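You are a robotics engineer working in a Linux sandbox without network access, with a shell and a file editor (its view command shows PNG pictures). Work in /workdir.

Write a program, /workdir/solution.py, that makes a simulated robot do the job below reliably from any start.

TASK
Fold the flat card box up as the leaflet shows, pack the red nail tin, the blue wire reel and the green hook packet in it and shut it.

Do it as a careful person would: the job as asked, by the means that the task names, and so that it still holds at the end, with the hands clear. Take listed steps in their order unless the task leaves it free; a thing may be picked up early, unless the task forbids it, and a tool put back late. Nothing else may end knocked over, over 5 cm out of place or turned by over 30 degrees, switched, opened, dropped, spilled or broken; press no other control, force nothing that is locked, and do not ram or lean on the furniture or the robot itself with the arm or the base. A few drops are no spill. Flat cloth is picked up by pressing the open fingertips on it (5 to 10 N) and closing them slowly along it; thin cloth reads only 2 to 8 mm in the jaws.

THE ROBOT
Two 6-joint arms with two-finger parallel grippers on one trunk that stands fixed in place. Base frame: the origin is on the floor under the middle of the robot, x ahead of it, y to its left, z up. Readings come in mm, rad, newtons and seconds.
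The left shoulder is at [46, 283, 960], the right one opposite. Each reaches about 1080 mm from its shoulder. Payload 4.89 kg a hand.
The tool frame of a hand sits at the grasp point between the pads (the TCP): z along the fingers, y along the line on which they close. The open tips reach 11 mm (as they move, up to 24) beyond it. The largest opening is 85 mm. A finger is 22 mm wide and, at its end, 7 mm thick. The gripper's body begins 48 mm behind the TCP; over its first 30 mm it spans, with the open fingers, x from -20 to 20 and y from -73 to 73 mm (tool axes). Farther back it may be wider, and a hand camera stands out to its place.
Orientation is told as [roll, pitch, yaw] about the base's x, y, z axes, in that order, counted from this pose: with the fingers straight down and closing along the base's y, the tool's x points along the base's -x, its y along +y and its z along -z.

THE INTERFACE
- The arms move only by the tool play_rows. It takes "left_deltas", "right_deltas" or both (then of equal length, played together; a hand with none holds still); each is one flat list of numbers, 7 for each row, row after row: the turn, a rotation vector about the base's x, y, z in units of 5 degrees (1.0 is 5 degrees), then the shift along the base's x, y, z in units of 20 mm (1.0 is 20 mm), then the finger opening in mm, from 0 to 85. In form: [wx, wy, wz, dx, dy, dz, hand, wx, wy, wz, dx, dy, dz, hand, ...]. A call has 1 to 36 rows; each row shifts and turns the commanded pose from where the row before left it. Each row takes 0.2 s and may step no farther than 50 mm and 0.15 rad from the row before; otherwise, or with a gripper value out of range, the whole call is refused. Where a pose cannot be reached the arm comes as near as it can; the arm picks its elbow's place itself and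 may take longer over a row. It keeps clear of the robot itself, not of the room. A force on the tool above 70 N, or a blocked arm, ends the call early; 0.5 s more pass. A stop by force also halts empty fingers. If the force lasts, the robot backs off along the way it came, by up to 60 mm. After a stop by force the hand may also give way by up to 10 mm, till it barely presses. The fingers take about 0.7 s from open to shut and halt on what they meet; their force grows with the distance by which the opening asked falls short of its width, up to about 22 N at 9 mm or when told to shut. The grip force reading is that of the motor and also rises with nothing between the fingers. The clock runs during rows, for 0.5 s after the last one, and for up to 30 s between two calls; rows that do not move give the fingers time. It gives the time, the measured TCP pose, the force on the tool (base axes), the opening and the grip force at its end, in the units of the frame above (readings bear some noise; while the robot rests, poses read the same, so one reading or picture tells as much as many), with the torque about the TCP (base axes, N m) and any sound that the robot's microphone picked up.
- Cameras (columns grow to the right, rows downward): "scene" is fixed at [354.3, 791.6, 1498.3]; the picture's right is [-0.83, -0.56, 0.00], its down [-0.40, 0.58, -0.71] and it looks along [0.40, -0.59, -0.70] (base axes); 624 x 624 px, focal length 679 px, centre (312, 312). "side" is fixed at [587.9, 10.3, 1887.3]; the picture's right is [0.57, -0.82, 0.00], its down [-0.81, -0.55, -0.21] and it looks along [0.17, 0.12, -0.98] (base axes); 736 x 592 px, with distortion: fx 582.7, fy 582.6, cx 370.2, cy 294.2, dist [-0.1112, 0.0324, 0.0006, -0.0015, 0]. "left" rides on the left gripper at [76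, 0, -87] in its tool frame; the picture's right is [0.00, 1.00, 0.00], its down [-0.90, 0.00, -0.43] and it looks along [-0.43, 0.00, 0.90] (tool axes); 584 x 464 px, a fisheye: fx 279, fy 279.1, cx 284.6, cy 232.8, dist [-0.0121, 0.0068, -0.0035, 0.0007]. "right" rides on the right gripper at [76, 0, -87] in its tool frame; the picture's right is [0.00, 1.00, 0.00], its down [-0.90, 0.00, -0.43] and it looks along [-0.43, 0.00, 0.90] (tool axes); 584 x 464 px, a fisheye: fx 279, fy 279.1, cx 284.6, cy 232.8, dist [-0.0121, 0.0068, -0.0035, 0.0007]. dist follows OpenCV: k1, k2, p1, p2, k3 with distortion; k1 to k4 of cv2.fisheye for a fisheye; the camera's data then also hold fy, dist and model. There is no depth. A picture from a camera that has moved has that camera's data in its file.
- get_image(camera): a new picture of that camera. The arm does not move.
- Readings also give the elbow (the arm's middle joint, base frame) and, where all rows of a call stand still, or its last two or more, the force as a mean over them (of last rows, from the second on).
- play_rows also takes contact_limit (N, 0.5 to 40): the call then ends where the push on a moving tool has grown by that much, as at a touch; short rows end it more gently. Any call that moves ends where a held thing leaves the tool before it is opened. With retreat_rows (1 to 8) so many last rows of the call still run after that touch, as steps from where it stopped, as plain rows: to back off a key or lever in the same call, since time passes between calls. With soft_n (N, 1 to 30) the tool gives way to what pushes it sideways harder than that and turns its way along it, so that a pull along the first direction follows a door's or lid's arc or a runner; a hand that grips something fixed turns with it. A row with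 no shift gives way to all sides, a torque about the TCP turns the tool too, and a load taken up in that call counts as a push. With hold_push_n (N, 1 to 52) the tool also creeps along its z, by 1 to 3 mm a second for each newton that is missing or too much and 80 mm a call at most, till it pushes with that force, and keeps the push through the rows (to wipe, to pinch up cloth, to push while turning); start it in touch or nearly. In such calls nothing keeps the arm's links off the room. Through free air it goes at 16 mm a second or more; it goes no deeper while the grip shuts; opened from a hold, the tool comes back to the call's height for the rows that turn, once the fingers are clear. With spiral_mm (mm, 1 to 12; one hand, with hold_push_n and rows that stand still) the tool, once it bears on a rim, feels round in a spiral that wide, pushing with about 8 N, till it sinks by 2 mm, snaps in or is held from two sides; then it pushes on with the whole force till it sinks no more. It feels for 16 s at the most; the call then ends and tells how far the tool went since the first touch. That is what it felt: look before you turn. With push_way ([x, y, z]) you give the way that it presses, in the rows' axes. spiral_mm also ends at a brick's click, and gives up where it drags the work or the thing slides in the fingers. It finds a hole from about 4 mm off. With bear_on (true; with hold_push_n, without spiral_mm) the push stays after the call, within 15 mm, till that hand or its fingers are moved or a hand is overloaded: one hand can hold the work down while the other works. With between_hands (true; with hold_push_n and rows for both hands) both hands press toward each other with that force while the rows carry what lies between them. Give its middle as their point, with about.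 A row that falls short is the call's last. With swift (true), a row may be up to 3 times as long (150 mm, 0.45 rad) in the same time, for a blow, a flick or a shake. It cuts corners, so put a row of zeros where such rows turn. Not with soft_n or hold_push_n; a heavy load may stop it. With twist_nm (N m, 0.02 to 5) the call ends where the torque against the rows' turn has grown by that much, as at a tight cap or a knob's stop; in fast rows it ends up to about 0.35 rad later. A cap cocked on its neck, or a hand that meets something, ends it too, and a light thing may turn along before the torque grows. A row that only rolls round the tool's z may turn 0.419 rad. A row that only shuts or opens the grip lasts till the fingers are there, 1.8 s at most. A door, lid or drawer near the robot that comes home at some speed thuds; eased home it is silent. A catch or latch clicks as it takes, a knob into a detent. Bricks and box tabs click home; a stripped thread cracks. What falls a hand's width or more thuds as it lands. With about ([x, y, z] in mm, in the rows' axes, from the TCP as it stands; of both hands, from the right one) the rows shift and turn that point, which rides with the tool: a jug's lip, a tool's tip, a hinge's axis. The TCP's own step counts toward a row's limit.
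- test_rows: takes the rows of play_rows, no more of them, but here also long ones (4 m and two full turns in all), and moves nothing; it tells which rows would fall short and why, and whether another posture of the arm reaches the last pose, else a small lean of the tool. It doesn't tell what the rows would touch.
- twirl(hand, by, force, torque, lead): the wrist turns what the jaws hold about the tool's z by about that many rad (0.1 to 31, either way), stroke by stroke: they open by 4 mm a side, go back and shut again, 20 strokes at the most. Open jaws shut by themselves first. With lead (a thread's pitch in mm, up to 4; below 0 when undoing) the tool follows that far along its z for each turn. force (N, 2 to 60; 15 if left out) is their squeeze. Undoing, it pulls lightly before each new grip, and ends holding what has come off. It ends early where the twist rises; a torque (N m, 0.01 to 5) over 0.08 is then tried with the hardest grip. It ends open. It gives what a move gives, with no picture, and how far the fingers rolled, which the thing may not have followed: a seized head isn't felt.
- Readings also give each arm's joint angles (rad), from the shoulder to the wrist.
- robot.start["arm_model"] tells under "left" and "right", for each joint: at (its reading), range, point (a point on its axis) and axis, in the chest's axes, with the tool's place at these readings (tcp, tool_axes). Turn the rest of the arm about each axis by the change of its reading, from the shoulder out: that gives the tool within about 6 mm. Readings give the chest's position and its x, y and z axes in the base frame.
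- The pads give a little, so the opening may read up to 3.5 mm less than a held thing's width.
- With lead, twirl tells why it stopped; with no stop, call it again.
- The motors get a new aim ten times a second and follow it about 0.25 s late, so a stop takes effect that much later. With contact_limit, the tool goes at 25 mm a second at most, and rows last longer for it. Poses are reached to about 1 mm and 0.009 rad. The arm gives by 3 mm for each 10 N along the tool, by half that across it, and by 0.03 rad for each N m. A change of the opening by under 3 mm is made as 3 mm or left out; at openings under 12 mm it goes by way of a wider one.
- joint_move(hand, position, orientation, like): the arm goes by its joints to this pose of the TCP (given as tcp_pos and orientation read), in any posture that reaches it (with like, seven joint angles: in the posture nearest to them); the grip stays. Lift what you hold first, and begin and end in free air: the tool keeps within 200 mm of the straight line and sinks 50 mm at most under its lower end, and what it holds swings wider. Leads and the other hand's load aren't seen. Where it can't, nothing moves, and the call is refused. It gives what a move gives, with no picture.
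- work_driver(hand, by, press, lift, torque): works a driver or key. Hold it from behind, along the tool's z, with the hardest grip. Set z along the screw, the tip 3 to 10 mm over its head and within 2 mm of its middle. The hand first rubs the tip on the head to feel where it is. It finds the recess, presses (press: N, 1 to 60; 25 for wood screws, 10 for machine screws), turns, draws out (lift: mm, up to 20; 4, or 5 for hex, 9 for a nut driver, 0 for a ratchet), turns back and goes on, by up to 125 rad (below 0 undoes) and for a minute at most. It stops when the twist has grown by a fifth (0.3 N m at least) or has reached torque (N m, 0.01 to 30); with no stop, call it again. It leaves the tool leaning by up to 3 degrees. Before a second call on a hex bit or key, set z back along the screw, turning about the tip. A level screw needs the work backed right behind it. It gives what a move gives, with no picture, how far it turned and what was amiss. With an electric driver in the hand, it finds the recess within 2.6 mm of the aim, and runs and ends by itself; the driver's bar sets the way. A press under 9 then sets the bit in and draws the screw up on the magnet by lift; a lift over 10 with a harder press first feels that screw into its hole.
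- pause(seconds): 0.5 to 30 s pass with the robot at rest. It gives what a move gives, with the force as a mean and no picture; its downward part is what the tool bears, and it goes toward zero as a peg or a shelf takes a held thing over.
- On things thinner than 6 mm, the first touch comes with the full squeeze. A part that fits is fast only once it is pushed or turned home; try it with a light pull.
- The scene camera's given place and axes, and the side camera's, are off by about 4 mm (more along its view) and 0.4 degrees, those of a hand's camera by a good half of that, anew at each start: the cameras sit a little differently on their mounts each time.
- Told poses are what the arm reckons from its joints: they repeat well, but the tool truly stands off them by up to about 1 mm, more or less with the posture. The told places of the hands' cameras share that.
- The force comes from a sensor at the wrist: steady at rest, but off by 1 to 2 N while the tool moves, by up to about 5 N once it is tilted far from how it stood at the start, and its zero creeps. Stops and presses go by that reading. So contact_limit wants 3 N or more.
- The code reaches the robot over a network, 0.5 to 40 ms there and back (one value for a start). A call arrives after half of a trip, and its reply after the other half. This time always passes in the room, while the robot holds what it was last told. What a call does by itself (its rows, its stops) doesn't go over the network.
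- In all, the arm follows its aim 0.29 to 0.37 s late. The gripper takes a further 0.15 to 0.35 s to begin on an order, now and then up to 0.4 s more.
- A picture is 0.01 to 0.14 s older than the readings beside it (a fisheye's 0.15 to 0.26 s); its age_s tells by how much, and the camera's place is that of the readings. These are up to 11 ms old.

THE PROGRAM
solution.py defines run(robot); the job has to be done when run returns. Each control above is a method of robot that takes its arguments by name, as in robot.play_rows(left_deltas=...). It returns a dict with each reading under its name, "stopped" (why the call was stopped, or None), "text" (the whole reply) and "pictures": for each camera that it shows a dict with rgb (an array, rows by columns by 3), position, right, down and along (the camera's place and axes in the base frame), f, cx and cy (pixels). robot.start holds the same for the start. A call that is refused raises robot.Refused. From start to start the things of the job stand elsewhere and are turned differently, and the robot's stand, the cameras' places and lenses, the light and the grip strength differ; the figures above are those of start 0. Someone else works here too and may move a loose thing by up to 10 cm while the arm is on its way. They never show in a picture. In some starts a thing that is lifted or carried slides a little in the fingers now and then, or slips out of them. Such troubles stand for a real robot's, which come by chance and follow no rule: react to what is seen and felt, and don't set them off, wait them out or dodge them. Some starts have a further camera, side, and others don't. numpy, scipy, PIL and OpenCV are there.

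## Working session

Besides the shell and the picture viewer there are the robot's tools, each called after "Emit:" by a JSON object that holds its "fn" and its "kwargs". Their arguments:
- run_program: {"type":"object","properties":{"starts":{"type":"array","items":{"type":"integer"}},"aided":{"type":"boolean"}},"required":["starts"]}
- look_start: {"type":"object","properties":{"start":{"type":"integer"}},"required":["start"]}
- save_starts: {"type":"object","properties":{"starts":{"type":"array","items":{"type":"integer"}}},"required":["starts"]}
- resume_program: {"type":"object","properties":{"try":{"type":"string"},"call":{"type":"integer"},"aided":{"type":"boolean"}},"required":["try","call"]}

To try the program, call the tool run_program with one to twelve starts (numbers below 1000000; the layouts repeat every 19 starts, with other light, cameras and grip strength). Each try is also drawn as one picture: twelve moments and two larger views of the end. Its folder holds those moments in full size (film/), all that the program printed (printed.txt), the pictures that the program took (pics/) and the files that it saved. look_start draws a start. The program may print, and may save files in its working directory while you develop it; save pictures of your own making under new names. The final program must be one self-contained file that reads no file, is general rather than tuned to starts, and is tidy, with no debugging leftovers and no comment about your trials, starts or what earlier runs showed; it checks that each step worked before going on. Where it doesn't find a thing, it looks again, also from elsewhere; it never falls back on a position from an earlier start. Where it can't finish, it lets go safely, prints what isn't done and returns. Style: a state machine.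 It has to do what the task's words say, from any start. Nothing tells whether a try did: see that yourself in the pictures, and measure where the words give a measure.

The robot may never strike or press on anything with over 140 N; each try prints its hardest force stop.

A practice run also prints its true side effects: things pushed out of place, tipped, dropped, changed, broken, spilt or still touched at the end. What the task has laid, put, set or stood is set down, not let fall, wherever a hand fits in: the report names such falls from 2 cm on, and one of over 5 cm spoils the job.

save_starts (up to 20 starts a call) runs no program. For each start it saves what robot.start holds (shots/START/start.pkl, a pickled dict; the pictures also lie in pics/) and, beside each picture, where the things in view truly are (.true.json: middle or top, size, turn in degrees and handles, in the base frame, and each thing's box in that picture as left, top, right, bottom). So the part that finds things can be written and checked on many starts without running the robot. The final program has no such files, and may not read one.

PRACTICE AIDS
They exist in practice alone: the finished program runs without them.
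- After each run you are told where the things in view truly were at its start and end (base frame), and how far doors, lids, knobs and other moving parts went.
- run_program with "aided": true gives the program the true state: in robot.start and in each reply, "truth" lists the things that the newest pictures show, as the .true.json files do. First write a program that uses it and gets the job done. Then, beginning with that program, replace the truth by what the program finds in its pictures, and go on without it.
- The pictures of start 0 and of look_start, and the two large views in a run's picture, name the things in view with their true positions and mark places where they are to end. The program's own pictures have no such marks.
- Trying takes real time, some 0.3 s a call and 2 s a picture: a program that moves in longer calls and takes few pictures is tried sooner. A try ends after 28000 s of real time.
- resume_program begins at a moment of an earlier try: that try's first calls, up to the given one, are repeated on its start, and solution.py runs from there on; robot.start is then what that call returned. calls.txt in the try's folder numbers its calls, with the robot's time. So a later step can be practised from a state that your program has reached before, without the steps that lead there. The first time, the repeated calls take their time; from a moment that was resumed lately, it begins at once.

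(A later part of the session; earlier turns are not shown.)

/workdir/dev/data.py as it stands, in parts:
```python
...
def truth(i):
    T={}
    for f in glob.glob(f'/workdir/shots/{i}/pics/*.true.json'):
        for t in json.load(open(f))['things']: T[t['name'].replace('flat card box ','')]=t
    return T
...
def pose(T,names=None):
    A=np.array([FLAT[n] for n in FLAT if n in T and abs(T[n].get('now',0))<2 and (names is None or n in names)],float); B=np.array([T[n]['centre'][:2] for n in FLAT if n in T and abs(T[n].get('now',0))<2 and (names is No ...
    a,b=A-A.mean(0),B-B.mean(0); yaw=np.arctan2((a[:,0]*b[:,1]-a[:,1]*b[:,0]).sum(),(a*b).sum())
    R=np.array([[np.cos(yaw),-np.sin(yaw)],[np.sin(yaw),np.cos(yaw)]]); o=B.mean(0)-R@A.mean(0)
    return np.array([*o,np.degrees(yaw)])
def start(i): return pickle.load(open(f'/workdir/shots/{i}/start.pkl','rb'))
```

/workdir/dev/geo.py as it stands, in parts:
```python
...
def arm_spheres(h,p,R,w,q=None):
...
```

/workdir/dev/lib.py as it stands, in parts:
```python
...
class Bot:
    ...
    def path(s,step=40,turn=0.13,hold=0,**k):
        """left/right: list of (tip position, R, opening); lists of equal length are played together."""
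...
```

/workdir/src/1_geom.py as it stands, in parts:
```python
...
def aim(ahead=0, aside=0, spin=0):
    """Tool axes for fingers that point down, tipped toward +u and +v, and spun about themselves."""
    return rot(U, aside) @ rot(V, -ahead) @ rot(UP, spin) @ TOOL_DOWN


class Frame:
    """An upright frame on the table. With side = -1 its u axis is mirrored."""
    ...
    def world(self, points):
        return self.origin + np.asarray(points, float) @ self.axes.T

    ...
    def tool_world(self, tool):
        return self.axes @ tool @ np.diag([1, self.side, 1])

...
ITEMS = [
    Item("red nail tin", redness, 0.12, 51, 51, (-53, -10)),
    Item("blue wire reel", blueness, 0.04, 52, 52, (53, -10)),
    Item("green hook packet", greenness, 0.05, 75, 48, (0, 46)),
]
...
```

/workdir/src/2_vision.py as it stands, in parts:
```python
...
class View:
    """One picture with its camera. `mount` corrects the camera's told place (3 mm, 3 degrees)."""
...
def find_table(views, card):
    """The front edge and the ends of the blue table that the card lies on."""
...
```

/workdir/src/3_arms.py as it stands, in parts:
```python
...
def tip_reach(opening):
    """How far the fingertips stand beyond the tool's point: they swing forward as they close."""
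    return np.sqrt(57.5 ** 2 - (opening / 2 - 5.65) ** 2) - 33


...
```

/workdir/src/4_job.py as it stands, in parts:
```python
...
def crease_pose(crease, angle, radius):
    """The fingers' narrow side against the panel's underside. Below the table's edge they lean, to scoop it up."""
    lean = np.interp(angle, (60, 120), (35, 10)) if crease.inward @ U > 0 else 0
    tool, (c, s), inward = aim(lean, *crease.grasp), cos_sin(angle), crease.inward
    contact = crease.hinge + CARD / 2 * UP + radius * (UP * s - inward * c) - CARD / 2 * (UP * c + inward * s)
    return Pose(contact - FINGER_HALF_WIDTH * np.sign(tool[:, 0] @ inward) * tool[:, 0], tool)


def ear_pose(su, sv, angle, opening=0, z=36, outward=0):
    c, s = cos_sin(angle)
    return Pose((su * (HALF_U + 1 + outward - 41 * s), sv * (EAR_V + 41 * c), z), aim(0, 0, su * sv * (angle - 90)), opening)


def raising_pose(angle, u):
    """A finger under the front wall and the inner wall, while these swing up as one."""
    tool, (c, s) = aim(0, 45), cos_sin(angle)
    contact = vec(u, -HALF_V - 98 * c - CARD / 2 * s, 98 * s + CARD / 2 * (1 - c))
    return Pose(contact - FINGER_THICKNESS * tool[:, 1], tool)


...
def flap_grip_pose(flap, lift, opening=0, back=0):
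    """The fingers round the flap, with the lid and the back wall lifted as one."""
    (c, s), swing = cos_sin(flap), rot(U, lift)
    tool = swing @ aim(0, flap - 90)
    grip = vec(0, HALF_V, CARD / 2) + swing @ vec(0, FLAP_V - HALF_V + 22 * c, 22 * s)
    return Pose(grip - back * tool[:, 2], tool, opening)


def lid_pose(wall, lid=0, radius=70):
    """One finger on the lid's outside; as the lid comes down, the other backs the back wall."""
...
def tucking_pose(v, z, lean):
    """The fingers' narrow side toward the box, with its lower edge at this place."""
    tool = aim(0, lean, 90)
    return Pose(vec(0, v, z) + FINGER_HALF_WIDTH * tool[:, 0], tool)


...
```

```bash
cd /workdir; cat src/4_job.py
```

```text
# ---------------------------------------------------------------- the hands' ways round the card

# A panel that a fingertip folds over its hinge. `inward` is the way it folds; `grasp` is the hand's tool
# (aside, spin); `past` is how far it is bent and `seconds` how long, since the card springs back.
Crease = namedtuple("Crease", "hinge inward length grasp past seconds")
CREASES = {
    "far side": Crease(vec(HALF_U, -40, 0), -U, WALL, (10, 0), 154, 15),
    "near side": Crease(vec(-HALF_U, -40, 0), U, WALL, (10, 0), 154, 15),
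    "flap": Crease(vec(0, FLAP_V, 0), -V, FLAP, (0, -90), 118, 1),
    "far wing": Crease(vec(LID_HALF, 255, 0), -U, WING, (-10, 0), 158, 10),
    "near wing": Crease(vec(-LID_HALF, 255, 0), U, WING, (-10, 0), 158, 10),
}
# Where each hinge has to rest. The flap is left springy: pressing on the front wall, it keeps the lid shut.
RESTING = {"side": (83, 103), "ear": (80, 105), "wing": (87, 112), "flap": (52, 80)}

EDGE_DISTANCE = 65           # from the table's edge to the box's middle, so that the near panels overhang
WORK_AREA = np.array([(-160, -225, 0), (200, -225, 0), (200, 300, 0), (60, 405, 0), (-160, 405, 0)])
REST_FRONT = Pose((35, -215, 175), aim(-4, 12))
REST_BACK = Pose((35, 265, 175), aim(-4, -12))
REST_BEHIND = Pose((35, 420, 175), aim(-4, -12))


def crease_pose(crease, angle, radius):
    """The fingers' narrow side against the panel's underside. Below the table's edge they lean, to scoop it up."""
    lean = np.interp(angle, (60, 120), (35, 10)) if crease.inward @ U > 0 else 0
    tool, (c, s), inward = aim(lean, *crease.grasp), cos_sin(angle), crease.inward
    contact = crease.hinge + CARD / 2 * UP + radius * (UP * s - inward * c) - CARD / 2 * (UP * c + inward * s)
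    return Pose(contact - FINGER_HALF_WIDTH * np.sign(tool[:, 0] @ inward) * tool[:, 0], tool)


def ear_pose(su, sv, angle, opening=0, z=36, outward=0):
    c, s = cos_sin(angle)
    return Pose((su * (HALF_U + 1 + outward - 41 * s), sv * (EAR_V + 41 * c), z), aim(0, 0, su * sv * (angle - 90)), opening)


def raising_pose(angle, u):
    """A finger under the front wall and the inner wall, while these swing up as one."""
    tool, (c, s) = aim(0, 45), cos_sin(angle)
    contact = vec(u, -HALF_V - 98 * c - CARD / 2 * s, 98 * s + CARD / 2 * (1 - c))
    return Pose(contact - FINGER_THICKNESS * tool[:, 1], tool)


def rolling_pose(angle):
    """One finger rolls the inner wall over by this angle, while the other backs the front wall."""
    (c, s), (top_c, top_s) = cos_sin(angle), cos_sin(min(0.8 * angle, 95))
    hinge = vec(0, -HALF_V + WALL_TOP * top_s, WALL + CARD / 2 + WALL_TOP * top_c)
    contact = hinge + np.interp(angle, (110, 145), (39, 54)) * vec(0, s, c) + CARD / 2 * vec(0, -c, s)
    contact[2] = max(contact[2], 6)
    if angle <= 64:
        tool, opening = aim(0, 45), np.interp(angle, (0, 20), (30, 65))
        back = FINGER_THICKNESS * np.interp(angle, (35, 55), (1, 0)) + opening / 2
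        return Pose(contact - back * tool[:, 1], tool, opening)
    return spanning_pose(vec(0, -HALF_V - 1.8, min(np.interp(angle, (64, 120), (32, 26)), contact[2])), contact)


def spanning_pose(first, second):
    """The fingertips at two points on the box's middle line, the first nearer to the front."""
    span = second - first
    return Pose((first + second) / 2, aim(0, np.degrees(np.arctan2(span[2], span[1]))), min(np.linalg.norm(span), WIDE_OPEN))


def flap_grip_pose(flap, lift, opening=0, back=0):
    """The fingers round the flap, with the lid and the back wall lifted as one."""
    (c, s), swing = cos_sin(flap), rot(U, lift)
    tool = swing @ aim(0, flap - 90)
    grip = vec(0, HALF_V, CARD / 2) + swing @ vec(0, FLAP_V - HALF_V + 22 * c, 22 * s)
    return Pose(grip - back * tool[:, 2], tool, opening)


def lid_pose(wall, lid=0, radius=70):
    """One finger on the lid's outside; as the lid comes down, the other backs the back wall."""
    (wall_c, wall_s), (c, s), tool = cos_sin(wall), cos_sin(wall + lid), aim(0, -45)
    hinge = vec(0, HALF_V + WALL * wall_c, CARD / 2 + WALL * wall_s)
    contact = hinge + radius * vec(0, c, s) + CARD / 2 * vec(0, s, -c)
    if lid <= 55:
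        opening = np.interp(lid, (0, 30), (0, 83))
        back = FINGER_THICKNESS * np.interp(lid, (35, 55), (1, 0)) + opening / 2
        return Pose(contact + back * tool[:, 1], tool, opening)
    return spanning_pose(contact, vec(0, HALF_V + 1.8, np.interp(lid, (55, 70), (38, 45))))


def tucking_pose(v, z, lean):
    """The fingers' narrow side toward the box, with its lower edge at this place."""
    tool = aim(0, lean, 90)
    return Pose(vec(0, v, z) + FINGER_HALF_WIDTH * tool[:, 0], tool)


def hull_distance(points, point):
    """How far the point lies outside the points' hull, seen from above."""
    hull = cv2.convexHull(np.float32(points[:, :2]))
    return -cv2.pointPolygonTest(hull, (float(point[0]), float(point[1])), True)


# ---------------------------------------------------------------- the job

class Job(Arms):
    """A state machine. Each state is a method that does one step, checks it and returns the next state."""

    TRIES = {"align": 8, "clear": 8, "pack": 10, "recover": 12, "ears": 10, "sides": 7, "flaps": 9}

    def __init__(self, robot):
        super().__init__(robot)
        self.table = self.holder = None
        self.angles, self.places = {}, {}
        self.done, self.bends = set(), Counter()

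    def run(self):
        state, tries = "survey", Counter()
        while state != "finish":
            tries[state] += 1
            if tries[state] > self.TRIES.get(state, 4):
                print(f"Giving up at: {state}.")
                break
            try:
                state = self.enter(state)
            except Setback as setback:
                print(f"Setback at {state}: {setback}.")
                state = "recover"
        self.finish()

    def enter(self, state):
        return getattr(self, state)()

    def next_state(self):
        """The first step, in the leaflet's order, that is still to do."""
        if self.table is None:
            return "survey"
        if "shut" in self.done:
            return "finish" if "stowed" in self.done else "stow"
        if self.unfolded("side", "ear", "front wall", "flap", "wing"):
            if self.in_the_way():
                return "clear"
            if not self.aligned():
                return "align"
        for state, kinds in (("sides", ["side"]), ("ears", ["ear"]), ("front_wall", ["front wall"]), ("flaps", ["flap", "wing"])):
            if self.unfolded(*kinds):
                return state
        return "pack" if self.unpacked() else "shut"

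    def unfolded(self, *kinds):
        return [name for kind in kinds for name in PANELS if name.endswith(kind) and name not in self.done]

    def unpacked(self):
        return [item for item in ITEMS if item.name not in self.done]

    @property
    def front(self):
        """The hand on the side of the box's front wall."""
        return "right" if self.frame.side > 0 else "left"

    @property
    def back(self):
        return "left" if self.frame.side > 0 else "right"

    # ------------------------------------------------------------ looking

    def overhead(self, hand, x, y, height, spin=0):
        """A pose to look down from, given in the robot's own frame."""
        return Pose(self.frame.local((x, y, TABLE_HEIGHT + height)), self.frame.tool_local(aim(0, 0, spin)), WIDE_OPEN)

    def look_over_table(self, spreads=(410, 180), x=790):
        views = []
        for spread in spreads:
            self.hop({"left": self.overhead("left", x, spread, 290), "right": self.overhead("right", x, -spread, 290)},
                     height=200, settle=2)
            views += [self.view(hand) for hand in HANDS]
        return views

    def look_from(self, poses):
        self.hop(poses, settle=2)
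        return [self.view(hand) for hand in poses]

    def track(self, views):
        """Bring the box's frame up to date."""
        frame, _, quality = fit_card(views, self.angles, self.frame)
        if quality < 0.8:
            again = fit_card(views, self.angles, search_card(views, self.angles, self.frame, 130, 130, 30))
            if again[2] > quality:
                frame, _, quality = again
        if quality < 0.5:
            raise Setback("the box is not to be seen where it was")
        self.frame = frame

    def measure(self, views, name, trials=range(0, 116, 2)):
        self.angles[name] = hinge_angle(views, self.angles, self.frame, name, trials)[0]
        return self.angles[name]

    def check_fold(self, views, name):
        """Measure a hinge and count it as done if it rests where it should."""
        low, high = RESTING[name.split()[-1]]
        if low <= self.measure(views, name, range(-40 if "ear" in name else 0, 116, 2)) <= high:
            self.done.add(name)
        self.track(views)

    def survey(self):
        """Find the card, the table and the items, and learn how the hands' cameras really sit."""
        self.bends["survey"] += 1
        views = self.look_over_table(x=790 - 50 * (self.bends["survey"] - 1))
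        guesses = [search_card(views[-2:], {}, Frame((800, 0, TABLE_HEIGHT), yaw, side), 150, 300, 60)
                   for yaw, side in ((0, 1), (180, -1))]
        frame, _, quality = max((fit_card(views, {}, guess, self.mounts) for guess in guesses), key=lambda fit: fit[2])
        if quality < 0.65:
            raise Setback("the flat card is not to be seen")
        middle, close = frame.world((0, 80, 0)), []
        for hand, other, side in (("left", "right", 1), ("right", "left", -1)):
            away = self.overhead(other, 720, -side * 400, 290)
            for spin in (-80, 80):
                y = np.clip(middle[1] + 0.7 * spin, -60 if side > 0 else -200, 200 if side > 0 else 60)
                self.hop({hand: self.overhead(hand, min(middle[0], 770), y, 190, spin), other: away}, height=190, settle=2)
                close.append(self.view(hand))
        frame, _, quality = fit_card(views + close, {}, frame, self.mounts)
        table = find_table(views, frame)
        if quality < 0.65 or table is None:
            raise Setback("the card has moved, or the table's edge is not to be seen")
        self.frame, self.table = frame, table
        for item in ITEMS:
            self.places[item] = spot_item(views, item, table) or self.seek(item)
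        return self.next_state()

    def seek(self, item):
        """Look for an item over the whole table, from several places."""
        self.let_go()
        for x, spreads in ((790, (410, 180)), (700, (300,)), (840, (480, 260))):
            place = spot_item(self.look_over_table(spreads, x), item, self.table)
            if place:
                return place
        raise Setback(f"the {item.name} is not to be seen")

    # ------------------------------------------------------------ making room

    def work_frame(self):
        """Where the box is folded: between the arms, with its near side beyond the table's edge."""
        table, side = self.table.frame, self.frame.side
        return Frame(table.world((EDGE_DISTANCE, -30 * side, 0)), table.yaw + (side < 0) * 180, side)

    def misalignment(self):
        goal = self.work_frame()
        return goal.origin - self.frame.origin, wrap(goal.yaw - self.frame.yaw)

    def aligned(self):
        shift, turn = self.misalignment()
        slack = 1.5 if self.angles else 1
        return abs(shift[0]) < 5 * slack and abs(shift[1]) < 12 * slack and abs(turn) < 1.3 * slack

    def clearance(self, item, point):
        """How far an item at this point stays from the card's way to its place and from the work there."""
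        shift, turn = self.misalignment()
        corners = np.vstack(list(card_faces({}).values()))
        swept = [self.frame.moved(*shift[:2] * share, turn * share).world(corners) for share in np.linspace(0, 1.2, 5)]
        gap = hull_distance(self.work_frame().world(WORK_AREA), point)
        return min(gap, np.inf if self.aligned() else hull_distance(np.vstack(swept), point)) - item_radius(item)

    def in_the_way(self):
        return [item for item in self.unpacked() if self.clearance(item, self.places[item].origin) < 10]

    def clear(self):
        """Set an item that is in the way down on the nearest free part of the table."""
        item, table = self.in_the_way()[0], self.table
        spots = [table.frame.world((u, v, 0)) for u in range(70, 240, 10) for v in np.arange(table.right + 75, table.left - 75, 10)]
        spots = [spot for spot in spots if spot[0] < 860 and abs(spot[1]) < 600 and self.clearance(item, spot) > 22 and
                 all(np.linalg.norm(spot - self.places[other].origin) > 105 for other in self.unpacked() if other != item)]
        if not spots:
            raise Setback(f"there is no free place for the {item.name}")
        spot = min(spots, key=lambda spot: np.linalg.norm(spot - self.places[item].origin))
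        hand = self.pick(item)
        self.put(hand, item, self.frame.local(spot))
        self.look_at_item(hand, item)
        return self.next_state()

    def align(self):
        """Slide the card to its place under two fingertips."""
        self.let_go()
        self.track(self.look_from({self.front: REST_FRONT, self.back: REST_BACK}))
        if self.aligned() or self.in_the_way():
            return self.next_state()
        fingers = {self.front: Pose((0, -25, -5), aim(10, 10)), self.back: Pose((0, 245, -5), aim(10, -10))}
        self.hop({hand: pose._replace(tip=pose.tip + 25 * UP) for hand, pose in fingers.items()}, height=90)
        for hand, pose in fingers.items():
            if not self.feel(hand, pose):
                raise Setback("the card is not under the finger")
            fingers[hand] = pose._replace(tip=(*pose.tip[:2], self.at(hand).tip[2] - 5))
        self.move({hand: [pose] for hand, pose in fingers.items()}, step=3)
        (shift, turn), start = self.misalignment(), self.frame
        self.frame = start.moved(*1.15 * shift[:2], 1.15 * turn)       # the fingers creep a little on the card
        self.move({hand: [pose] for hand, pose in fingers.items()}, step=8, settle=1)
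        self.move({hand: [pose._replace(tip=pose.tip + 30 * UP)] for hand, pose in fingers.items()}, step=10)
        self.frame = start.moved(*shift[:2], turn)
        self.track(self.look_from({self.front: REST_FRONT, self.back: REST_BACK}))
        return self.next_state()

    # ------------------------------------------------------------ folding

    def hold(self, hand, tip, aside, force, rest):
        """Pin the card to the table with one hand; the other looks from `rest` where it then lies."""
        other = self.back if hand == self.front else self.front
        if self.holder != (hand, tip):
            self.let_go()
            self.hop({other: rest})
            pose = Pose(vec(*tip), aim(0, aside))
            self.hop({hand: pose._replace(tip=pose.tip + UP * (14 if tip[2] > CARD or not self.angles else 58))})
< truncated lines 303-331 >
... Setback("the card's edge was not felt")
        start = vec(*self.at(hand).tip[:2], z)
        self.go(hand, *[Pose(start, tool)] * 4, *arc(start, 0, 27), push=15 * inward)
        self.go(hand, *arc(self.at(hand).tip, 27, 57), push=13 * (0.77 * inward - 0.64 * UP))
        top = self.at(hand).tip
        self.go(hand, Pose(top + 3 * UP - 4 * inward, tool), Pose(outside + top[2] * UP, tool), Pose(outside + 6 * UP, tool), step=10)

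    def fold_panel(self, hand, name, rest):
        """Fold a panel up and well past the upright, hold it there, and see where it comes to rest."""
        crease, angle = CREASES[name], self.angles.get(name, 0)
        radius = crease.length - 12.5
        if crease.inward @ U > 0:
            start = crease_pose(crease, -21, crease.length + 7)
            self.hop({hand: start._replace(tip=start.tip - 20 * U)})
            swing = [(-21, crease.length + 7), (-19, radius + 4)] + [(a, radius) for a in range(0, 91, 10)]
        else:
            self.hop({hand: Pose(crease.hinge - crease.inward * (crease.length + 16) + 9 * UP, aim(0, *crease.grasp))})
            if angle < 20:
                self.lift_edge(hand, crease)
            swing = [(a, radius + extra) for a, extra in ((10, 12), (30, 6.5), (50, 2.5), (70, 0.5), (80, 0), (90, 0))]
        past = min(crease.past + 7 * self.bends[name] * (angle > 40), 168)
        self.bends[name] += angle > 40 or not self.bends[name]
        swing += [(a, radius) for a in np.linspace(100, past, 7)]
        self.go(hand, *[crease_pose(crease, *point) for point in swing], step=7, settle=2)
        self.wait(crease.seconds)
        self.go(hand, *[crease_pose(crease, a, radius) for a in np.arange(past - 10, 55, -9)], step=7)
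        self.check_fold(self.look_from({hand: rest}), name)

    def sides(self):
        name = self.unfolded("side")[0]
        hand = self.hold(self.back, (-20, -40, CARD) if name == "far side" else (10, 40, CARD), -35, 40, REST_FRONT)
        self.fold_panel(hand, name, REST_FRONT)
        return self.next_state()

    def ears(self):
        """Take an ear between the fingers and twist it in."""
        name = self.unfolded("front ear", "back ear")[0]
        su, sv = 1 if "far" in name else -1, 1 if "back" in name else -1
        holder, rest = (self.front, REST_BACK) if sv > 0 else (self.back, REST_FRONT)
        hand = self.hold(holder, (0, -55 * sv, CARD), 35 * sv, 20, rest)
        angle = self.angles.get(name, 0)
        first, past = (angle, 164) if angle > 30 else (0, 157)
        self.hop({hand: ear_pose(su, sv, first, 56, outward=0 if first else 12)}, height=85)
        self.go(hand, ear_pose(su, sv, first, 14), ear_pose(su, sv, first), step=4, settle=4)
        if not 1 < self.width(hand) < 6:
            raise Setback(f"the {name} is not between the fingers")
        self.go(hand, *[ear_pose(su, sv, a) for a in np.linspace(first, past, 24)], settle=1)
        self.wait(5)
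        self.go(hand, *[ear_pose(su, sv, a) for a in np.linspace(past, 90, 11)], ear_pose(su, sv, 90, 20), settle=3)
        self.go(hand, ear_pose(su, sv, 90, 20, z=75), step=13)
        self.check_fold(self.look_from({hand: rest._replace(opening=0)}), name)
        return self.next_state()

    def front_wall(self):
        """Raise the front wall, roll it over the ears, and pinch and press its tabs into their slots."""
        hand = self.hold(self.back, (0, 40, CARD), -35, 40, REST_FRONT)
        edge = self.frame.local(self.table.frame.world((0, self.table.frame.local(self.frame.world((0, -225, 0)))[1], 0)))[0]
        u = np.clip(edge - 20, -99, -90)
        self.hop({hand: Pose((u, -245, 14), aim(0, 45))})
        if self.feel(hand, Pose((u, -245, -30), aim(0, 45)), step=5):
            raise Setback("the finger cannot get under the front wall")
        self.go(hand, *[raising_pose(a, np.interp(a, (55, 80), (u, 0))) for a in [*range(-14, 56, 6), *range(60, 91, 5)]],
                step=10, settle=1)
        self.heard = ""
        for angles in (range(0, 103, 6), range(108, 151, 6)):
            self.go(hand, *map(rolling_pose, angles), step=5, settle=3)
        for opening in (26, 18, 10):
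            self.go(hand, Pose((0, -HALF_V - 1.8 + opening / 2, 6 + (26 - opening) / 8), aim(), opening), step=3, settle=4)
        self.go(hand, Pose((0, -EAR_V, 8), aim()), settle=6)
        pinched = self.width(hand)
        self.go(hand, Pose((0, -EAR_V, 8), aim(), 30), settle=3)
        self.hop({hand: Pose((0, -EAR_V, 72), aim())}, height=85)
        if self.feel(hand, Pose((0, -EAR_V, RIM - 6), aim()), step=2):
            self.shift(hand, 0, settle=8, push=-20 * UP)
        self.shift(hand, 30 * UP, step=12)
        self.angles.update({"front wall": 90, "wall top": 87, "inner wall": 93})
        if not 6 < pinched < 12 or "click" not in self.heard:
            raise Setback("the front wall's tabs have not gone home")
        self.done.add("front wall")
        self.track(self.look_from({hand: REST_FRONT}))
        return self.next_state()

    def flaps(self):
        hand = self.hold(self.front, (0, 215, CARD), 35, 40, REST_BEHIND)
        self.fold_panel(hand, self.unfolded("flap", "wing")[0], REST_BEHIND)
        return self.next_state()

    # ------------------------------------------------------------ packing

    def grip_pose(self, item, point, spin, above=0):
        """The fingertips low on the sides of an item that stands at this point. They lean out to reach far ones."""
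        lean = np.interp(self.frame.world(point)[0], (880, 970), (0, 14))
        return Pose(point + (5.5 + above) * UP, aim(lean, 0, spin), item.width)

    def look_at_item(self, hand, item):
        """Find an item from close above, following it if it has been moved."""
        for attempt, (aside, spin) in enumerate(((0, 0), (0, 0), (40, 50), (-40, -50))):
            point = self.frame.local(self.places[item].origin)
            self.hop({hand: self.grip_pose(item, point + aside * V, spin, 95)}, jaws=WIDE_OPEN, settle=2)
            views = [self.view(hand)]
            place = spot_item(views, item, self.table)
            if place:
                moved = np.linalg.norm(place.origin - self.places[item].origin)
                self.places[item] = outline_item(views, item, place) if moved < 45 else place
                if moved < 45:
                    return
        self.places[item] = self.seek(item)
        raise Setback(f"the {item.name} was not where it had been seen")

    def pick(self, item):
        """Grip an item where it stands, with the hand on its side. Returns that hand."""
        self.let_go()
        hand, other = HANDS if self.places[item].origin[1] > self.frame.origin[1] + 20 * self.frame.side else HANDS[::-1]
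        self.hop({other: self.overhead(other, 720, 400 if other == "left" else -400, 200)})
        self.look_at_item(hand, item)
        place = self.places[item]
        point = self.frame.local(place.origin)
        if is_round(item):
            others = [self.frame.local(self.places[o].origin) for o in ITEMS if o != item]
            spin = max((0, 45, -45, 90), key=lambda a: min(
                [75 - abs(a) / 10] + [np.linalg.norm(point + s * 42 * rot(UP, a) @ V - o) for o in others for s in (1, -1)]))
        else:
            spin = wrap(self.frame.side * (place.yaw - self.frame.yaw), 180)
        point[2] = CARD * (hull_distance(np.vstack(list(card_faces(self.angles).values())), point) < 0)
        opening = item.width + 22
        self.go(hand, self.grip_pose(item, point, spin, 70), self.grip_pose(item, point, spin, 22), jaws=opening, step=20)
        if self.feel(hand, self.grip_pose(item, point, spin), step=5, jaws=opening):
            raise Setback(f"the fingers met something on the way down to the {item.name}")
        self.go(hand, self.grip_pose(item, point, spin), jaws=0, settle=5)
        if abs(self.width(hand) - item.width + 1.5) > 5:
            raise Setback(f"the {item.name} is not between the fingers")
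        self.grip = point, self.grip_pose(item, point, spin)
        return hand

    def put(self, hand, item, goal, turn=None):
        """Carry the gripped item to the goal, as low as what lies between allows, and set it down."""
        start, grip = self.grip
        corners = np.vstack(list(card_faces(self.angles).values()))
        others = [self.frame.local(self.places[o].origin) for o in ITEMS if o != item]
        shares = np.linspace(0, 1, int(np.linalg.norm(goal - start) / 20) + 2)
        points = [start + share * (goal - start) for share in shares]
        heights = [max([11] + [corners[:, 2].max() + 14] * (hull_distance(corners, point) < 70) +
                       [ITEM_HEIGHT + 12 for other in others if np.linalg.norm(point - other) < 100]) for point in points]
        swing = Rotation.from_rotvec(UP * np.radians(turn or 0))
        route = [Pose(vec(*point[:2], 5.5 + max(heights[max(k - 1, 0):k + 2])),
                      Rotation.from_rotvec(share * swing.as_rotvec()).as_matrix() @ grip.tool, item.width)
                 for k, (point, share) in enumerate(zip(points, shares))]
        down = route[-1]._replace(tip=goal + 5.5 * UP)
        self.carrying = True
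        self.go(hand, *route, down._replace(tip=down.tip + 16 * UP), jaws=0, step=22)
        landed = self.feel(hand, down._replace(tip=down.tip - 5 * UP), jaws=0)
        self.carrying = False
        self.places[item] = Frame(self.frame.world((*goal[:2], 0)))
        self.shift(hand, 0, jaws=item.width + 14, settle=4)
        self.shift(hand, 75 * UP, jaws=item.width + 14, step=15)
        if not landed:
            raise Setback(f"the {item.name} did not touch down")

    def pack(self):
        item = self.unpacked()[0]
        if not self.done & {other.name for other in ITEMS}:
            self.let_go()
        self.track(self.look_from({self.front: REST_FRONT, self.back: REST_BEHIND}))
        hand = self.pick(item)
        across = self.grip[1].tool[:, 1]
        self.put(hand, item, vec(*item.spot, CARD), wrap(np.degrees(np.arctan2(across[0], across[1])), 180))
        self.look_at_item(hand, item)
        if np.abs(self.frame.local(self.places[item].origin)[:2] - item.spot).max() < 12:
            self.done.add(item.name)
        return self.next_state()

    # ------------------------------------------------------------ shutting

    def shut(self):
        """Bring the lid over, tuck its flap in behind the front wall, and press it level."""
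        self.let_go()
        self.track(self.look_from({self.front: REST_FRONT, self.back: REST_BEHIND}))
        front, back, flap = self.front, self.back, self.angles["flap"]
        self.hold(front, (0, -84.5, RIM + 2), 45, 15, REST_BEHIND)
        self.hop({back: flap_grip_pose(flap, 0, 40, 45)}, height=90)
        self.go(back, flap_grip_pose(flap, 0, 40), step=15)
        self.go(back, flap_grip_pose(flap, 0), settle=4)
        if not 1 < self.width(back) < 6:
            raise Setback("the flap is not between the fingers")
        self.go(back, *[flap_grip_pose(flap, a) for a in range(4, 81, 4)], settle=1)
        self.go(back, *[flap_grip_pose(flap, a) for a in range(76, 31, -4)], flap_grip_pose(flap, 32, 36), settle=3)
        self.go(back, flap_grip_pose(flap, 32, 36, 50), step=15)
        self.go(back, Pose((0, 370, 220), aim(0, -10)), Pose((0, 375, 70), aim(0, -45)), lid_pose(16, 0, 158))
        self.go(back, *[lid_pose(a, 0, np.interp(a, (60, 90), (158, 70))) for a in range(18, 91, 3)], step=15, settle=1)
        self.go(back, *[lid_pose(90, a) for a in range(0, 49, 4)], step=15, settle=1)
        self.holder = None
        self.go(front, Pose(self.at(front).tip + (0, -6, 20), aim(0, 45)), Pose((0, -150, 100), aim(0, 45)), step=10)
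        self.sync(front)
        self.go(front, tucking_pose(-135, 90, 20), tucking_pose(-125, 45, 20), tucking_pose(-94, 45, 20), step=15, settle=1)
        self.go(back, *[lid_pose(90, a) for a in np.linspace(50, 68, 8)], step=8, settle=2)
        self.go(front, tucking_pose(-97, 45, 20), tucking_pose(-100, 64, 20),
                *[tucking_pose(v, 62, np.interp(v, (-97, -76), (20, 10))) for v in range(-97, -75, 3)], step=8, settle=2)
        self.go(back, *[lid_pose(90, a) for a in np.linspace(69, 78, 8)], settle=2)
        self.move({back: [lid_pose(90, a) for a in np.linspace(79, 88, 8)],
                   front: [tucking_pose(v, 62, 10) for v in np.linspace(-76, -80, 8)]}, settle=2)
        self.go(front, tucking_pose(-100, 64, 10), tucking_pose(-110, 100, 10), step=8)
        self.go(front, tucking_pose(-58, 95, 10), tucking_pose(-58, 72, 10))
        self.go(front, tucking_pose(-58, RIM + 3, 10), step=2, settle=2)
        here = self.at(back)
        self.go(back, Pose(here.tip + (0, 12, 40), here.tool, WIDE_OPEN), step=6)
        self.hop({back: REST_BEHIND})
        self.shift(front, 30 * UP, step=6)
        self.angles.update({"back wall": 89, "lid": 91, "flap": 89})
        views = self.look_from({front: REST_FRONT})
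        self.track(views)
        if self.measure(views, "lid", range(40, 98)) > 86:
            self.done.add("shut")
        return self.next_state()

    def stow(self):
        """Slide the shut box back from the table's edge."""
        tool = aim(0, 10)
        self.hop({self.front: Pose((-HALF_U - 25, 0, 28), tool)})
        self.go(self.front, Pose((-HALF_U - 12.5 + 55, 0, 28), tool), step=5)
        self.shift(self.front, -15 * U, step=8)
        self.frame = Frame(self.frame.world(55 * U), self.frame.yaw, self.frame.side)
        views = self.look_from({self.front: REST_FRONT})
        self.track(views)
        self.done.add("stowed")
        return self.next_state()

    # ------------------------------------------------------------ setbacks and the end

    def hands_clear(self):
        self.let_go()
        self.carrying = False
        for hand in HANDS:
            self.sync(hand)
            if self.width(hand) > 1:
                self.shift(hand, 0, jaws=min(self.width(hand) + 20, WIDE_OPEN), settle=4)
            self.shift(hand, max(190 - self.at(hand).tip[2], 0) * UP, jaws=min(self.width(hand), WIDE_OPEN), step=15)
        self.hop({"left": self.overhead("left", 720, 400, 230), "right": self.overhead("right", 720, -400, 230)}, height=190)

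    def recover(self):
        self.hands_clear()
        if self.table:
            self.track(self.look_from({self.front: REST_FRONT, self.back: REST_BACK}))
        return self.next_state()

    def finish(self):
        try:
            self.hands_clear()
        except Setback as setback:
            print(f"The hands could not be drawn clear: {setback}.")
        left = [f"fold the {name}" for name in self.unfolded("side", "ear", "front wall", "flap", "wing")]
        left += [f"pack the {item.name}" for item in self.unpacked()] + ["shut the lid"] * ("shut" not in self.done)
        print(f"Not done: {', '.join(left)}." if left else "The box is folded, packed and shut.")


def run(robot):
    Job(robot).run()
```

```bash
cd /workdir; sed -n 298,335p src/4_job.py; cat dev/geo.py dev/kin.py dev/data.py dev/t1.py
```

```text
        if self.holder != (hand, tip):
            self.let_go()
            self.hop({other: rest})
            pose = Pose(vec(*tip), aim(0, aside))
            self.hop({hand: pose._replace(tip=pose.tip + UP * (14 if tip[2] > CARD or not self.angles else 58))})
            if not self.feel(hand, pose._replace(tip=pose.tip - 8 * UP), step=4) or self.at(hand).tip[2] > tip[2] + 7:
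                raise Setback("the card is not under the holding finger as it should be")
            self.holder = hand, tip
            self.shift(hand, 0, settle=5, push=-force * UP, bear_on=True)
            self.track(self.look_from({other: rest}))
        if np.linalg.norm(self.at(hand).tip[:2] - tip[:2]) > 12:
            raise Setback("the card has moved")
        return other

    def let_go(self):
        if self.holder:
            hand, self.holder = self.holder[0], None
            self.shift(hand, 32 * UP, step=12)
            self.sync(hand)

    def lift_edge(self, hand, crease):
        """Raise a panel that lies flat on the table, by pressing the fingers' side against its edge."""
        tool, inward, length = aim(0, *crease.grasp), crease.inward, crease.length
        outside = crease.hinge - inward * (length + FINGER_HALF_WIDTH + 5)

        def arc(start, first, last):
            return [Pose(start + length * (inward * (cos_sin(first)[0] - c) + UP * (s - cos_sin(first)[1])), tool)
                    for c, s in map(cos_sin, np.linspace(first, last, int(length / 6) + 3)[1:])]

        if not self.feel(hand, Pose(outside - 6 * UP, tool), step=2) or self.at(hand).tip[2] > 2:
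            raise Setback("there is no bare table beside the card's edge")
        z = self.at(hand).tip[2] + 0.3
        if not self.feel(hand, Pose(outside + 13 * inward + z * UP, tool), step=1):
            raise Setback("the card's edge was not felt")
        start = vec(*self.at(hand).tip[:2], z)
        self.go(hand, *[Pose(start, tool)] * 4, *arc(start, 0, 27), push=15 * inward)
        self.go(hand, *arc(self.at(hand).tip, 27, 57), push=13 * (0.77 * inward - 0.64 * UP))
        top = self.at(hand).tip
import numpy as np, cv2
from kin import *
def tiplen(w): return 11+np.sqrt(57.5**2-(37-(85.3-w)/2)**2)-44
def seg(a,b,r,st=12):
    n=max(2,int(np.linalg.norm(np.array(b,float)-a)/st)+1); return [(*p,r) for p in np.linspace(a,b,n)]
def hand_spheres(w):
    t=tiplen(w); S=[]
    for s in(-1,1):
        for x in(-7.5,0,7.5): S+=seg((x,s*(w/2+3.5),t-3.5),(x,s*(w/2+3.5),t-37),3.5,5)
        S+=seg((0,s*(w/2+10),t-20),(0,s*(w/2+12),t-45),7,5)
        for x in(-11,11):
            S+=seg((x,s*(w/2+12),t-45),(x,s*13,-80),8,8)
        ky=46+(w/85)*17
        S+=seg((0,s*(w/2+14),t-45),(0,s*ky,t-80),10,8)+seg((0,s*ky,t-80),(0,s*32,-88),10,8)
    S+=seg((0,0,-88),(0,0,-142),39)+[(0,0,-66,20),(0,18,-66,20),(0,-18,-66,20)]
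    S+=[(76,0,-100,27)]+seg((38,0,-125),(76,0,-110),10)
    return np.array(S)
def arm_spheres(h,p,R,w,q=None):
    q,e=K[h].ik(p,R,q); t,Rc,P,A=K[h].fk(q)
    H=hand_spheres(w); H[:,:3]=H[:,:3]@R.T+p
    W2=p-242*R[:,2]
    S=seg(p-150*R[:,2],W2-15*R[:,2],42)
    w1=P[4]; d=(W2-w1)/np.linalg.norm(W2-w1)
    S+=seg(W2,w1-15*d,42)
    d=(w1-P[3])/np.linalg.norm(w1-P[3]); S+=seg(w1,P[3]-15*d,42)+seg(P[3],P[2],42,25)
    return H,np.array(S),q,e
def gap(A,B):
    return (np.linalg.norm(A[:,None,:3]-B[None,:,:3],axis=2)-A[:,None,3]-B[None,:,3]).min()
def check(tag,**k):
    """k: hand=(tip,R,w) in base frame"""
    out={}; msg=tag+':'
    for h,(tip,R,w) in k.items():
        H,S,q,e=arm_spheres(h,np.array(tip)-R[:,2]*tiplen(w),R,w); out[h]=np.vstack([H,S])
        msg+=f' {h} err {e:.3f} elbow {q[2]:.2f} w2 {q[4]:.2f} w3 {q[5]:.2f} low {(out[h][:,2]-out[h][:,3])[H.shape[0]-30:].min()-740:.0f};'
    if len(out)==2: msg+=f' GAP {gap(out["left"],out["right"]):.0f}'
    print(msg); return out
def aim(fwd=0,side=0,spin=0):
    """tool leaning so that it points fwd degrees to +u and side degrees to +v"""
    return rot('x',side)@rot('y',-fwd)@rot('z',spin)@R0
import numpy as np, pickle
from scipy.spatial.transform import Rotation as Rot
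R0=np.diag([-1.,1.,-1.])
def rot(ax,deg):
    a=np.array({'x':(1,0,0),'y':(0,1,0),'z':(0,0,1)}[ax] if isinstance(ax,str) else ax,float)
    a=a/np.linalg.norm(a); t=np.radians(deg)
    K=np.array([[0,-a[2],a[1]],[a[2],0,-a[0]],[-a[1],a[0],0]])
    return np.eye(3)+np.sin(t)*K+(1-np.cos(t))*K@K
ST=pickle.load(open('/workdir/shots/0/start.pkl','rb'))
J=[0,1,3,4,5,6]
class Kin:
    def __init__(s,h):
        m=ST['arm_model'][h]; c=np.array([0,0,960.])
        s.q0=np.array(m['at'])[J]; s.P=np.array(m['point'])[J]+c; s.A=np.array(m['axis'])[J]; s.A/=np.linalg.norm(s.A,axis=1)[:,None]
        s.t=np.array(m['tcp'])+c; s.R=np.array(m['tool_axes']).T; s.rng=np.array(m['range'])[J]
    def fk(s,q):
        R=np.eye(3); t=np.zeros(3); P=[];A=[]
        for i in range(6):
            P.append(R@s.P[i]+t); A.append(R@s.A[i])
            Ri=rot(s.A[i],np.degrees(q[i]-s.q0[i])); t=t+R@(s.P[i]-Ri@s.P[i]); R=R@Ri
        return R@s.t+t,R@s.R,np.array(P),np.array(A)
    def ik(s,p,R,q=None,it=60):
        q=s.q0.copy() if q is None else q.copy()
        for _ in range(it):
            t,Rc,P,A=s.fk(q)
            e=np.r_[(p-t)/300,Rot.from_matrix(R@Rc.T).as_rotvec()]
            if np.linalg.norm(e)<1e-4: break
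            Jm=np.vstack([np.cross(A,t-P).T/300,A.T])
            dq=Jm.T@np.linalg.solve(Jm@Jm.T+1e-4*np.eye(6),e)
            q=np.clip(q+dq/max(1,np.abs(dq).max()/0.3),s.rng[:,0],s.rng[:,1])
        return q,np.linalg.norm(e)
K={h:Kin(h) for h in('left','right')}
import json,glob,pickle,numpy as np
def truth(i):
    T={}
    for f in glob.glob(f'/workdir/shots/{i}/pics/*.true.json'):
        for t in json.load(open(f))['things']: T[t['name'].replace('flat card box ','')]=t
    return T
FLAT={'flat card box':(0,0),'lid':(0,231.1),'lid flap':(0,340.1),'back wall':(0,118),'front wall':(0,-118.1),'inner wall':(0,-177.2),'wall top':(0,-148.1),'left side':(-128.1,0),'right side':(128.1,0)}
def pose(T,names=None):
    A=np.array([FLAT[n] for n in FLAT if n in T and abs(T[n].get('now',0))<2 and (names is None or n in names)],float); B=np.array([T[n]['centre'][:2] for n in FLAT if n in T and abs(T[n].get('now',0))<2 and (names is None or n in names)],float)
    a,b=A-A.mean(0),B-B.mean(0); yaw=np.arctan2((a[:,0]*b[:,1]-a[:,1]*b[:,0]).sum(),(a*b).sum())
    R=np.array([[np.cos(yaw),-np.sin(yaw)],[np.sin(yaw),np.cos(yaw)]]); o=B.mean(0)-R@A.mean(0)
    return np.array([*o,np.degrees(yaw)])
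def start(i): return pickle.load(open(f'/workdir/shots/{i}/start.pkl','rb'))
import sys,time; sys.path.insert(0,'/workdir/dev')
exec(open('/workdir/src/1_geom.py').read()+open('/workdir/src/2_vision.py').read())
from data import truth,start,pose as tpose
np.set_printoptions(precision=1,suppress=True,linewidth=160)
for i in range(19):
    d=start(i); T=truth(i); p=tpose(T); t=time.time()
    views=[View(c,d['pictures'][c]) for c in('left','right')]
    tb=find_table(views,Frame((*p[:2],740)))
    o=[spot_item(views,it,tb) for it in ITEMS]
    print(i,tb.frame.origin[0].round(),tb.frame.yaw,tb[1:],[x and x.origin[:2]-T[it.name]['centre'][:2] for x,it in zip(o,ITEMS)],round(time.time()-t,1))
```

View /workdir/start0/pics/000_scene.png

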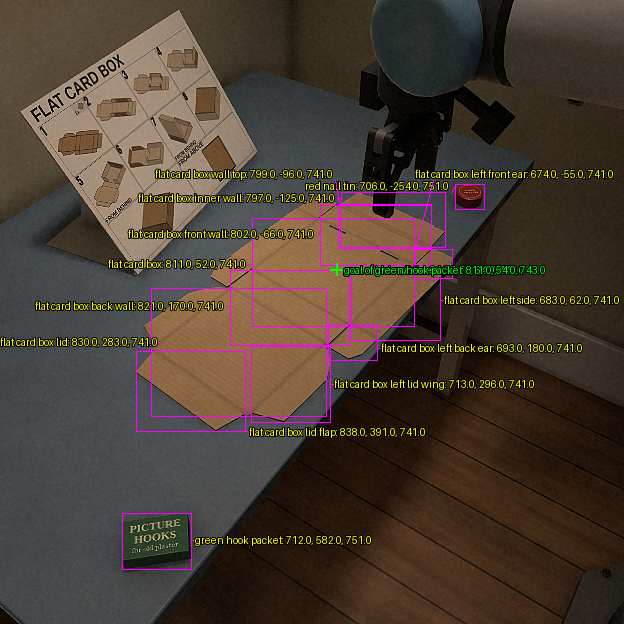

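View /workdir/start0/pics/000_side.png

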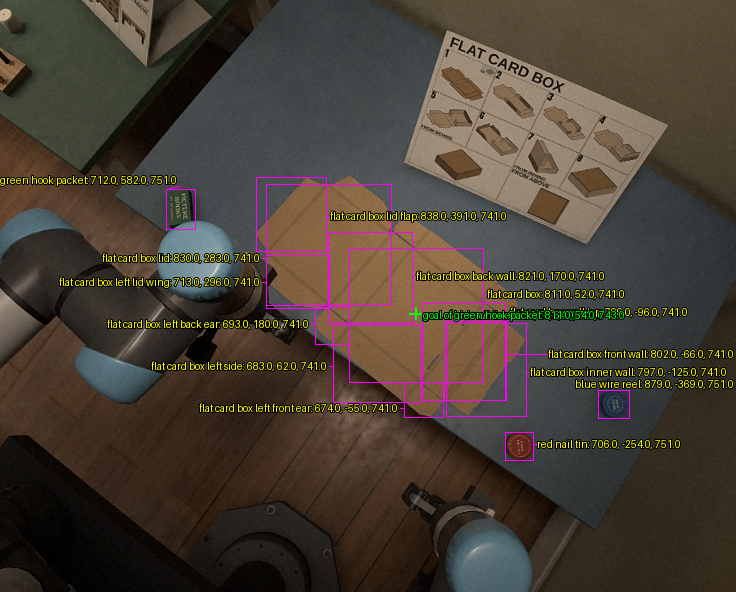

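```bash
cd /workdir; cat > dev/t4.py <<'EOF'
import sys; sys.path.insert(0,'/workdir/dev')
import geo
exec(''.join(open(f'/workdir/src/{f}.py').read() for f in('1_geom','2_vision','3_arms','4_job')))
def ext(fr,pose,hand='right'):
    tip=fr.world(pose.tip); R=fr.tool_world(pose.tool)
    H,S,q,e=geo.arm_spheres(hand,tip-R[:,2]*tip_reach(pose.opening),R,pose.opening)
    A=np.vstack([H,S]); i=(A[:,1]-A[:,3]).argmin()
    return round(A[i,1]-A[i,3]),A[i,:3].round(),round(e,3)
if __name__=='__main__':
  fr=Frame((668,0,740),0,1)
  for n,p in dict(rest=REST_FRONT,raise0=Pose((-95,-245,-30),aim(0,45)),raise1=raising_pose(-14,-95),raise2=raising_pose(30,-95),hold=Pose((0,-55,3),aim(0,35)),hold2=Pose((0,-84,58),aim(0,45)),sh=Pose((0,-150,100),aim(0,45)),tuck=tucking_pose(-135,90,20),ear=ear_pose(1,-1,0,56),ear2=ear_pose(-1,-1,0,56)).items(): print('front',n,ext(fr,p))
  fr=Frame((668,0,740),180,-1)
  for n,p in dict(rest=REST_BACK,behind=REST_BEHIND,flap=crease_pose(CREASES['flap'],0,45),wing=crease_pose(CREASES['far wing'],0,45),wing2=crease_pose(CREASES['near wing'],0,45),grip=flap_grip_pose(66,0,40,45),a=Pose((0, 370, 220), aim(0, -10)), b=Pose((0, 375, 70), aim(0, -45)), c=lid_pose(16, 0, 158),hold=Pose((0,40,3),aim(0,-35))).items(): print('back',n,ext(fr,p))
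  fr=Frame((0,0,740))
  for x,y,z in((790,-410,290),(790,-330,290),(720,-400,230),(720,-330,230),(880,-369,20),(700,-369,20)): print(x,y,z,ext(fr,Pose((x,y,z),aim(),85)))
EOF
python3 dev/t4.py; python3 - <<'EOF'
import sys; sys.path.insert(0,'/workdir/dev')
from data import *
exec(open('/workdir/src/1_geom.py').read()+open('/workdir/src/2_vision.py').read())
for i in range(19):
    T=truth(i); d=start(i); p=pose(T)
    views=[View(c,d['pictures'][c]) for c in('left','right')]
    tb=find_table(views,Frame((*p[:2],740)))
    print(i,p.round(),tb.frame.origin[0].round(),tb[1:],[np.round(T[it.name]['centre'][:2]).tolist() for it in ITEMS],np.round(d['right_tcp_pos']),np.round(d['left_tcp_pos']))
EOF
```

```text
front rest (-457, array([ 625., -415., 1181.]), np.float64(0.0))
front raise0 (-584, array([ 440., -542.,  926.]), np.float64(0.0))
front raise1 (-543, array([ 450., -501.,  918.]), np.float64(0.0))
front raise2 (-536, array([ 452., -494.,  989.]), np.float64(0.0))
front hold (-418, array([ 352., -376., 1266.]), np.float64(0.0))
front hold2 (-458, array([ 571., -416.,  984.]), np.float64(0.0))
front sh (-513, array([ 556., -471., 1037.]), np.float64(0.0))
front tuck (-437, array([ 278., -395., 1324.]), np.float64(0.0))
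front ear (-388, array([ 371., -346., 1240.]), np.float64(0.0))
front ear2 (-396, array([ 257., -354., 1331.]), np.float64(0.0))
back rest (-499, array([ 615., -457., 1183.]), np.float64(0.0))
back behind (-625, array([ 586., -583., 1188.]), np.float64(0.0))
back flap (-542, array([ 548., -500., 1006.]), np.float64(0.0))
back wing (-483, array([ 718., -441., 1003.]), np.float64(0.0))
back wing2 (-474, array([ 280., -432.,  891.]), np.float64(0.0))
back grip (-604, array([ 534., -562., 1057.]), np.float64(0.0))
back a (-575, array([ 540., -533., 1226.]), np.float64(0.0))
back b (-694, array([ 524., -652., 1038.]), np.float64(0.0))
back c (-633, array([ 532., -591., 1013.]), np.float64(0.0))
back hold (-411, array([ 354., -369., 1263.]), np.float64(0.0))
790 -410 290 (-575, array([ 667., -533., 1283.]), np.float64(0.0))
790 -330 290 (-508, array([ 682., -466., 1283.]), np.float64(0.0))
720 -400 230 (-564, array([ 597., -522., 1223.]), np.float64(0.0))
720 -330 230 (-507, array([ 611., -465., 1223.]), np.float64(0.0))
880 -369 20 (-542, array([ 766., -500., 1013.]), np.float64(0.0))
700 -369 20 (-539, array([ 582., -497., 1013.]), np.float64(0.0))
0 [811.  52.  -5.] 652.0 (np.float64(-447.0), np.float64(720.0)) [[706.0, -254.0], [879.0, -369.0], [712.0, 582.0]] [ 539. -154. 1064.] [ 616.  228. 1082.]
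1 [ 802.  123. -172.] 607.0 (np.float64(-558.0), np.float64(627.0)) [[663.0, -144.0], [710.0, -435.0], [733.0, 505.0]] [ 676. -325. 1070.] [ 607.  243. 1069.]
2 [782. -17.  13.] 605.0 (np.float64(-516.0), np.float64(681.0)) [[682.0, -224.0], [751.0, -334.0], [811.0, 544.0]] [ 603. -315. 1032.] [641. 259. 985.]
3 [786. -77.   7.] 606.0 (np.float64(-621.0), np.float64(573.0)) [[732.0, -365.0], [785.0, -530.0], [865.0, 382.0]] [ 638. -335. 1014.] [ 550.  107. 1027.]
4 [799.  25.  27.] 605.0 (np.float64(-516.0), np.float64(672.0)) [[757.0, -379.0], [813.0, -268.0], [722.0, 457.0]] [ 647. -322.  990.] [669. 329. 985.]
5 [793. -33.  -2.] 653.0 (np.float64(-609.0), np.float64(579.0)) [[762.0, -495.0], [742.0, -347.0], [732.0, 471.0]] [ 648. -314. 1036.] [ 615.  158. 1073.]
6 [833. -89.   8.] 647.0 (np.float64(-519.0), np.float64(678.0)) [[749.0, -340.0], [848.0, -366.0], [776.0, 469.0]] [ 525. -326. 1056.] [ 574.  227. 1044.]
7 [832. -87.   6.] 654.0 (np.float64(-561.0), np.float64(624.0)) [[709.0, -375.0], [905.0, -355.0], [744.0, 398.0]] [ 654. -368. 1076.] [ 613.  192. 1047.]
8 [810. 168. -16.] 602.0 (np.float64(-561.0), np.float64(624.0)) [[668.0, -449.0], [888.0, -247.0], [652.0, 385.0]] [ 674. -316. 1006.] [ 517.  216. 1016.]
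9 [774.  40.  -6.] 603.0 (np.float64(-510.0), np.float64(681.0)) [[856.0, -370.0], [847.0, -237.0], [840.0, 481.0]] [ 527. -191. 1068.] [ 653.  324. 1082.]
10 [799. -44.  18.] 603.0 (np.float64(-555.0), np.float64(624.0)) [[729.0, -366.0], [819.0, -351.0], [822.0, 359.0]] [ 616. -379. 1020.] [ 543.  141. 1071.]
11 [797. -47.  11.] 652.0 (np.float64(-510.0), np.float64(678.0)) [[848.0, -274.0], [946.0, -378.0], [811.0, 514.0]] [ 560. -243. 1058.] [ 595.  265. 1012.]
12 [ 792. -144.    4.] 650.0 (np.float64(-663.0), np.float64(531.0)) [[805.0, -433.0], [933.0, -388.0], [853.0, 337.0]] [ 662. -407.  994.] [ 623.  146. 1010.]
13 [793.  47.  11.] 601.0 (np.float64(-516.0), np.float64(681.0)) [[684.0, -283.0], [968.0, -238.0], [698.0, 498.0]] [ 623. -294. 1029.] [ 565.  322. 1060.]
14 [811.  25. -11.] 648.0 (np.float64(-519.0), np.float64(675.0)) [[802.0, -264.0], [789.0, -406.0], [822.0, 540.0]] [ 568. -277. 1081.] [ 660.  258. 1011.]
15 [ 764. -124.   11.] 604.0 (np.float64(-657.0), np.float64(525.0)) [[753.0, -421.0], [880.0, -483.0], [716.0, 378.0]] [ 552. -308. 1069.] [643.  70. 995.]
16 [781. 173. 168.] 604.0 (np.float64(-432.0), np.float64(729.0)) [[657.0, -259.0], [754.0, -274.0], [774.0, 571.0]] [ 682. -237.  975.] [ 595.  360. 1079.]
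17 [806.  44.  16.] 600.0 (np.float64(-513.0), np.float64(678.0)) [[668.0, -313.0], [737.0, -415.0], [729.0, 479.0]] [ 657. -366. 1044.] [ 533.  261. 1015.]
18 [798.  27.  -7.] 605.0 (np.float64(-510.0), np.float64(681.0)) [[876.0, -332.0], [714.0, -333.0], [861.0, 487.0]] [ 524. -199. 1063.] [711. 284. 987.]
```

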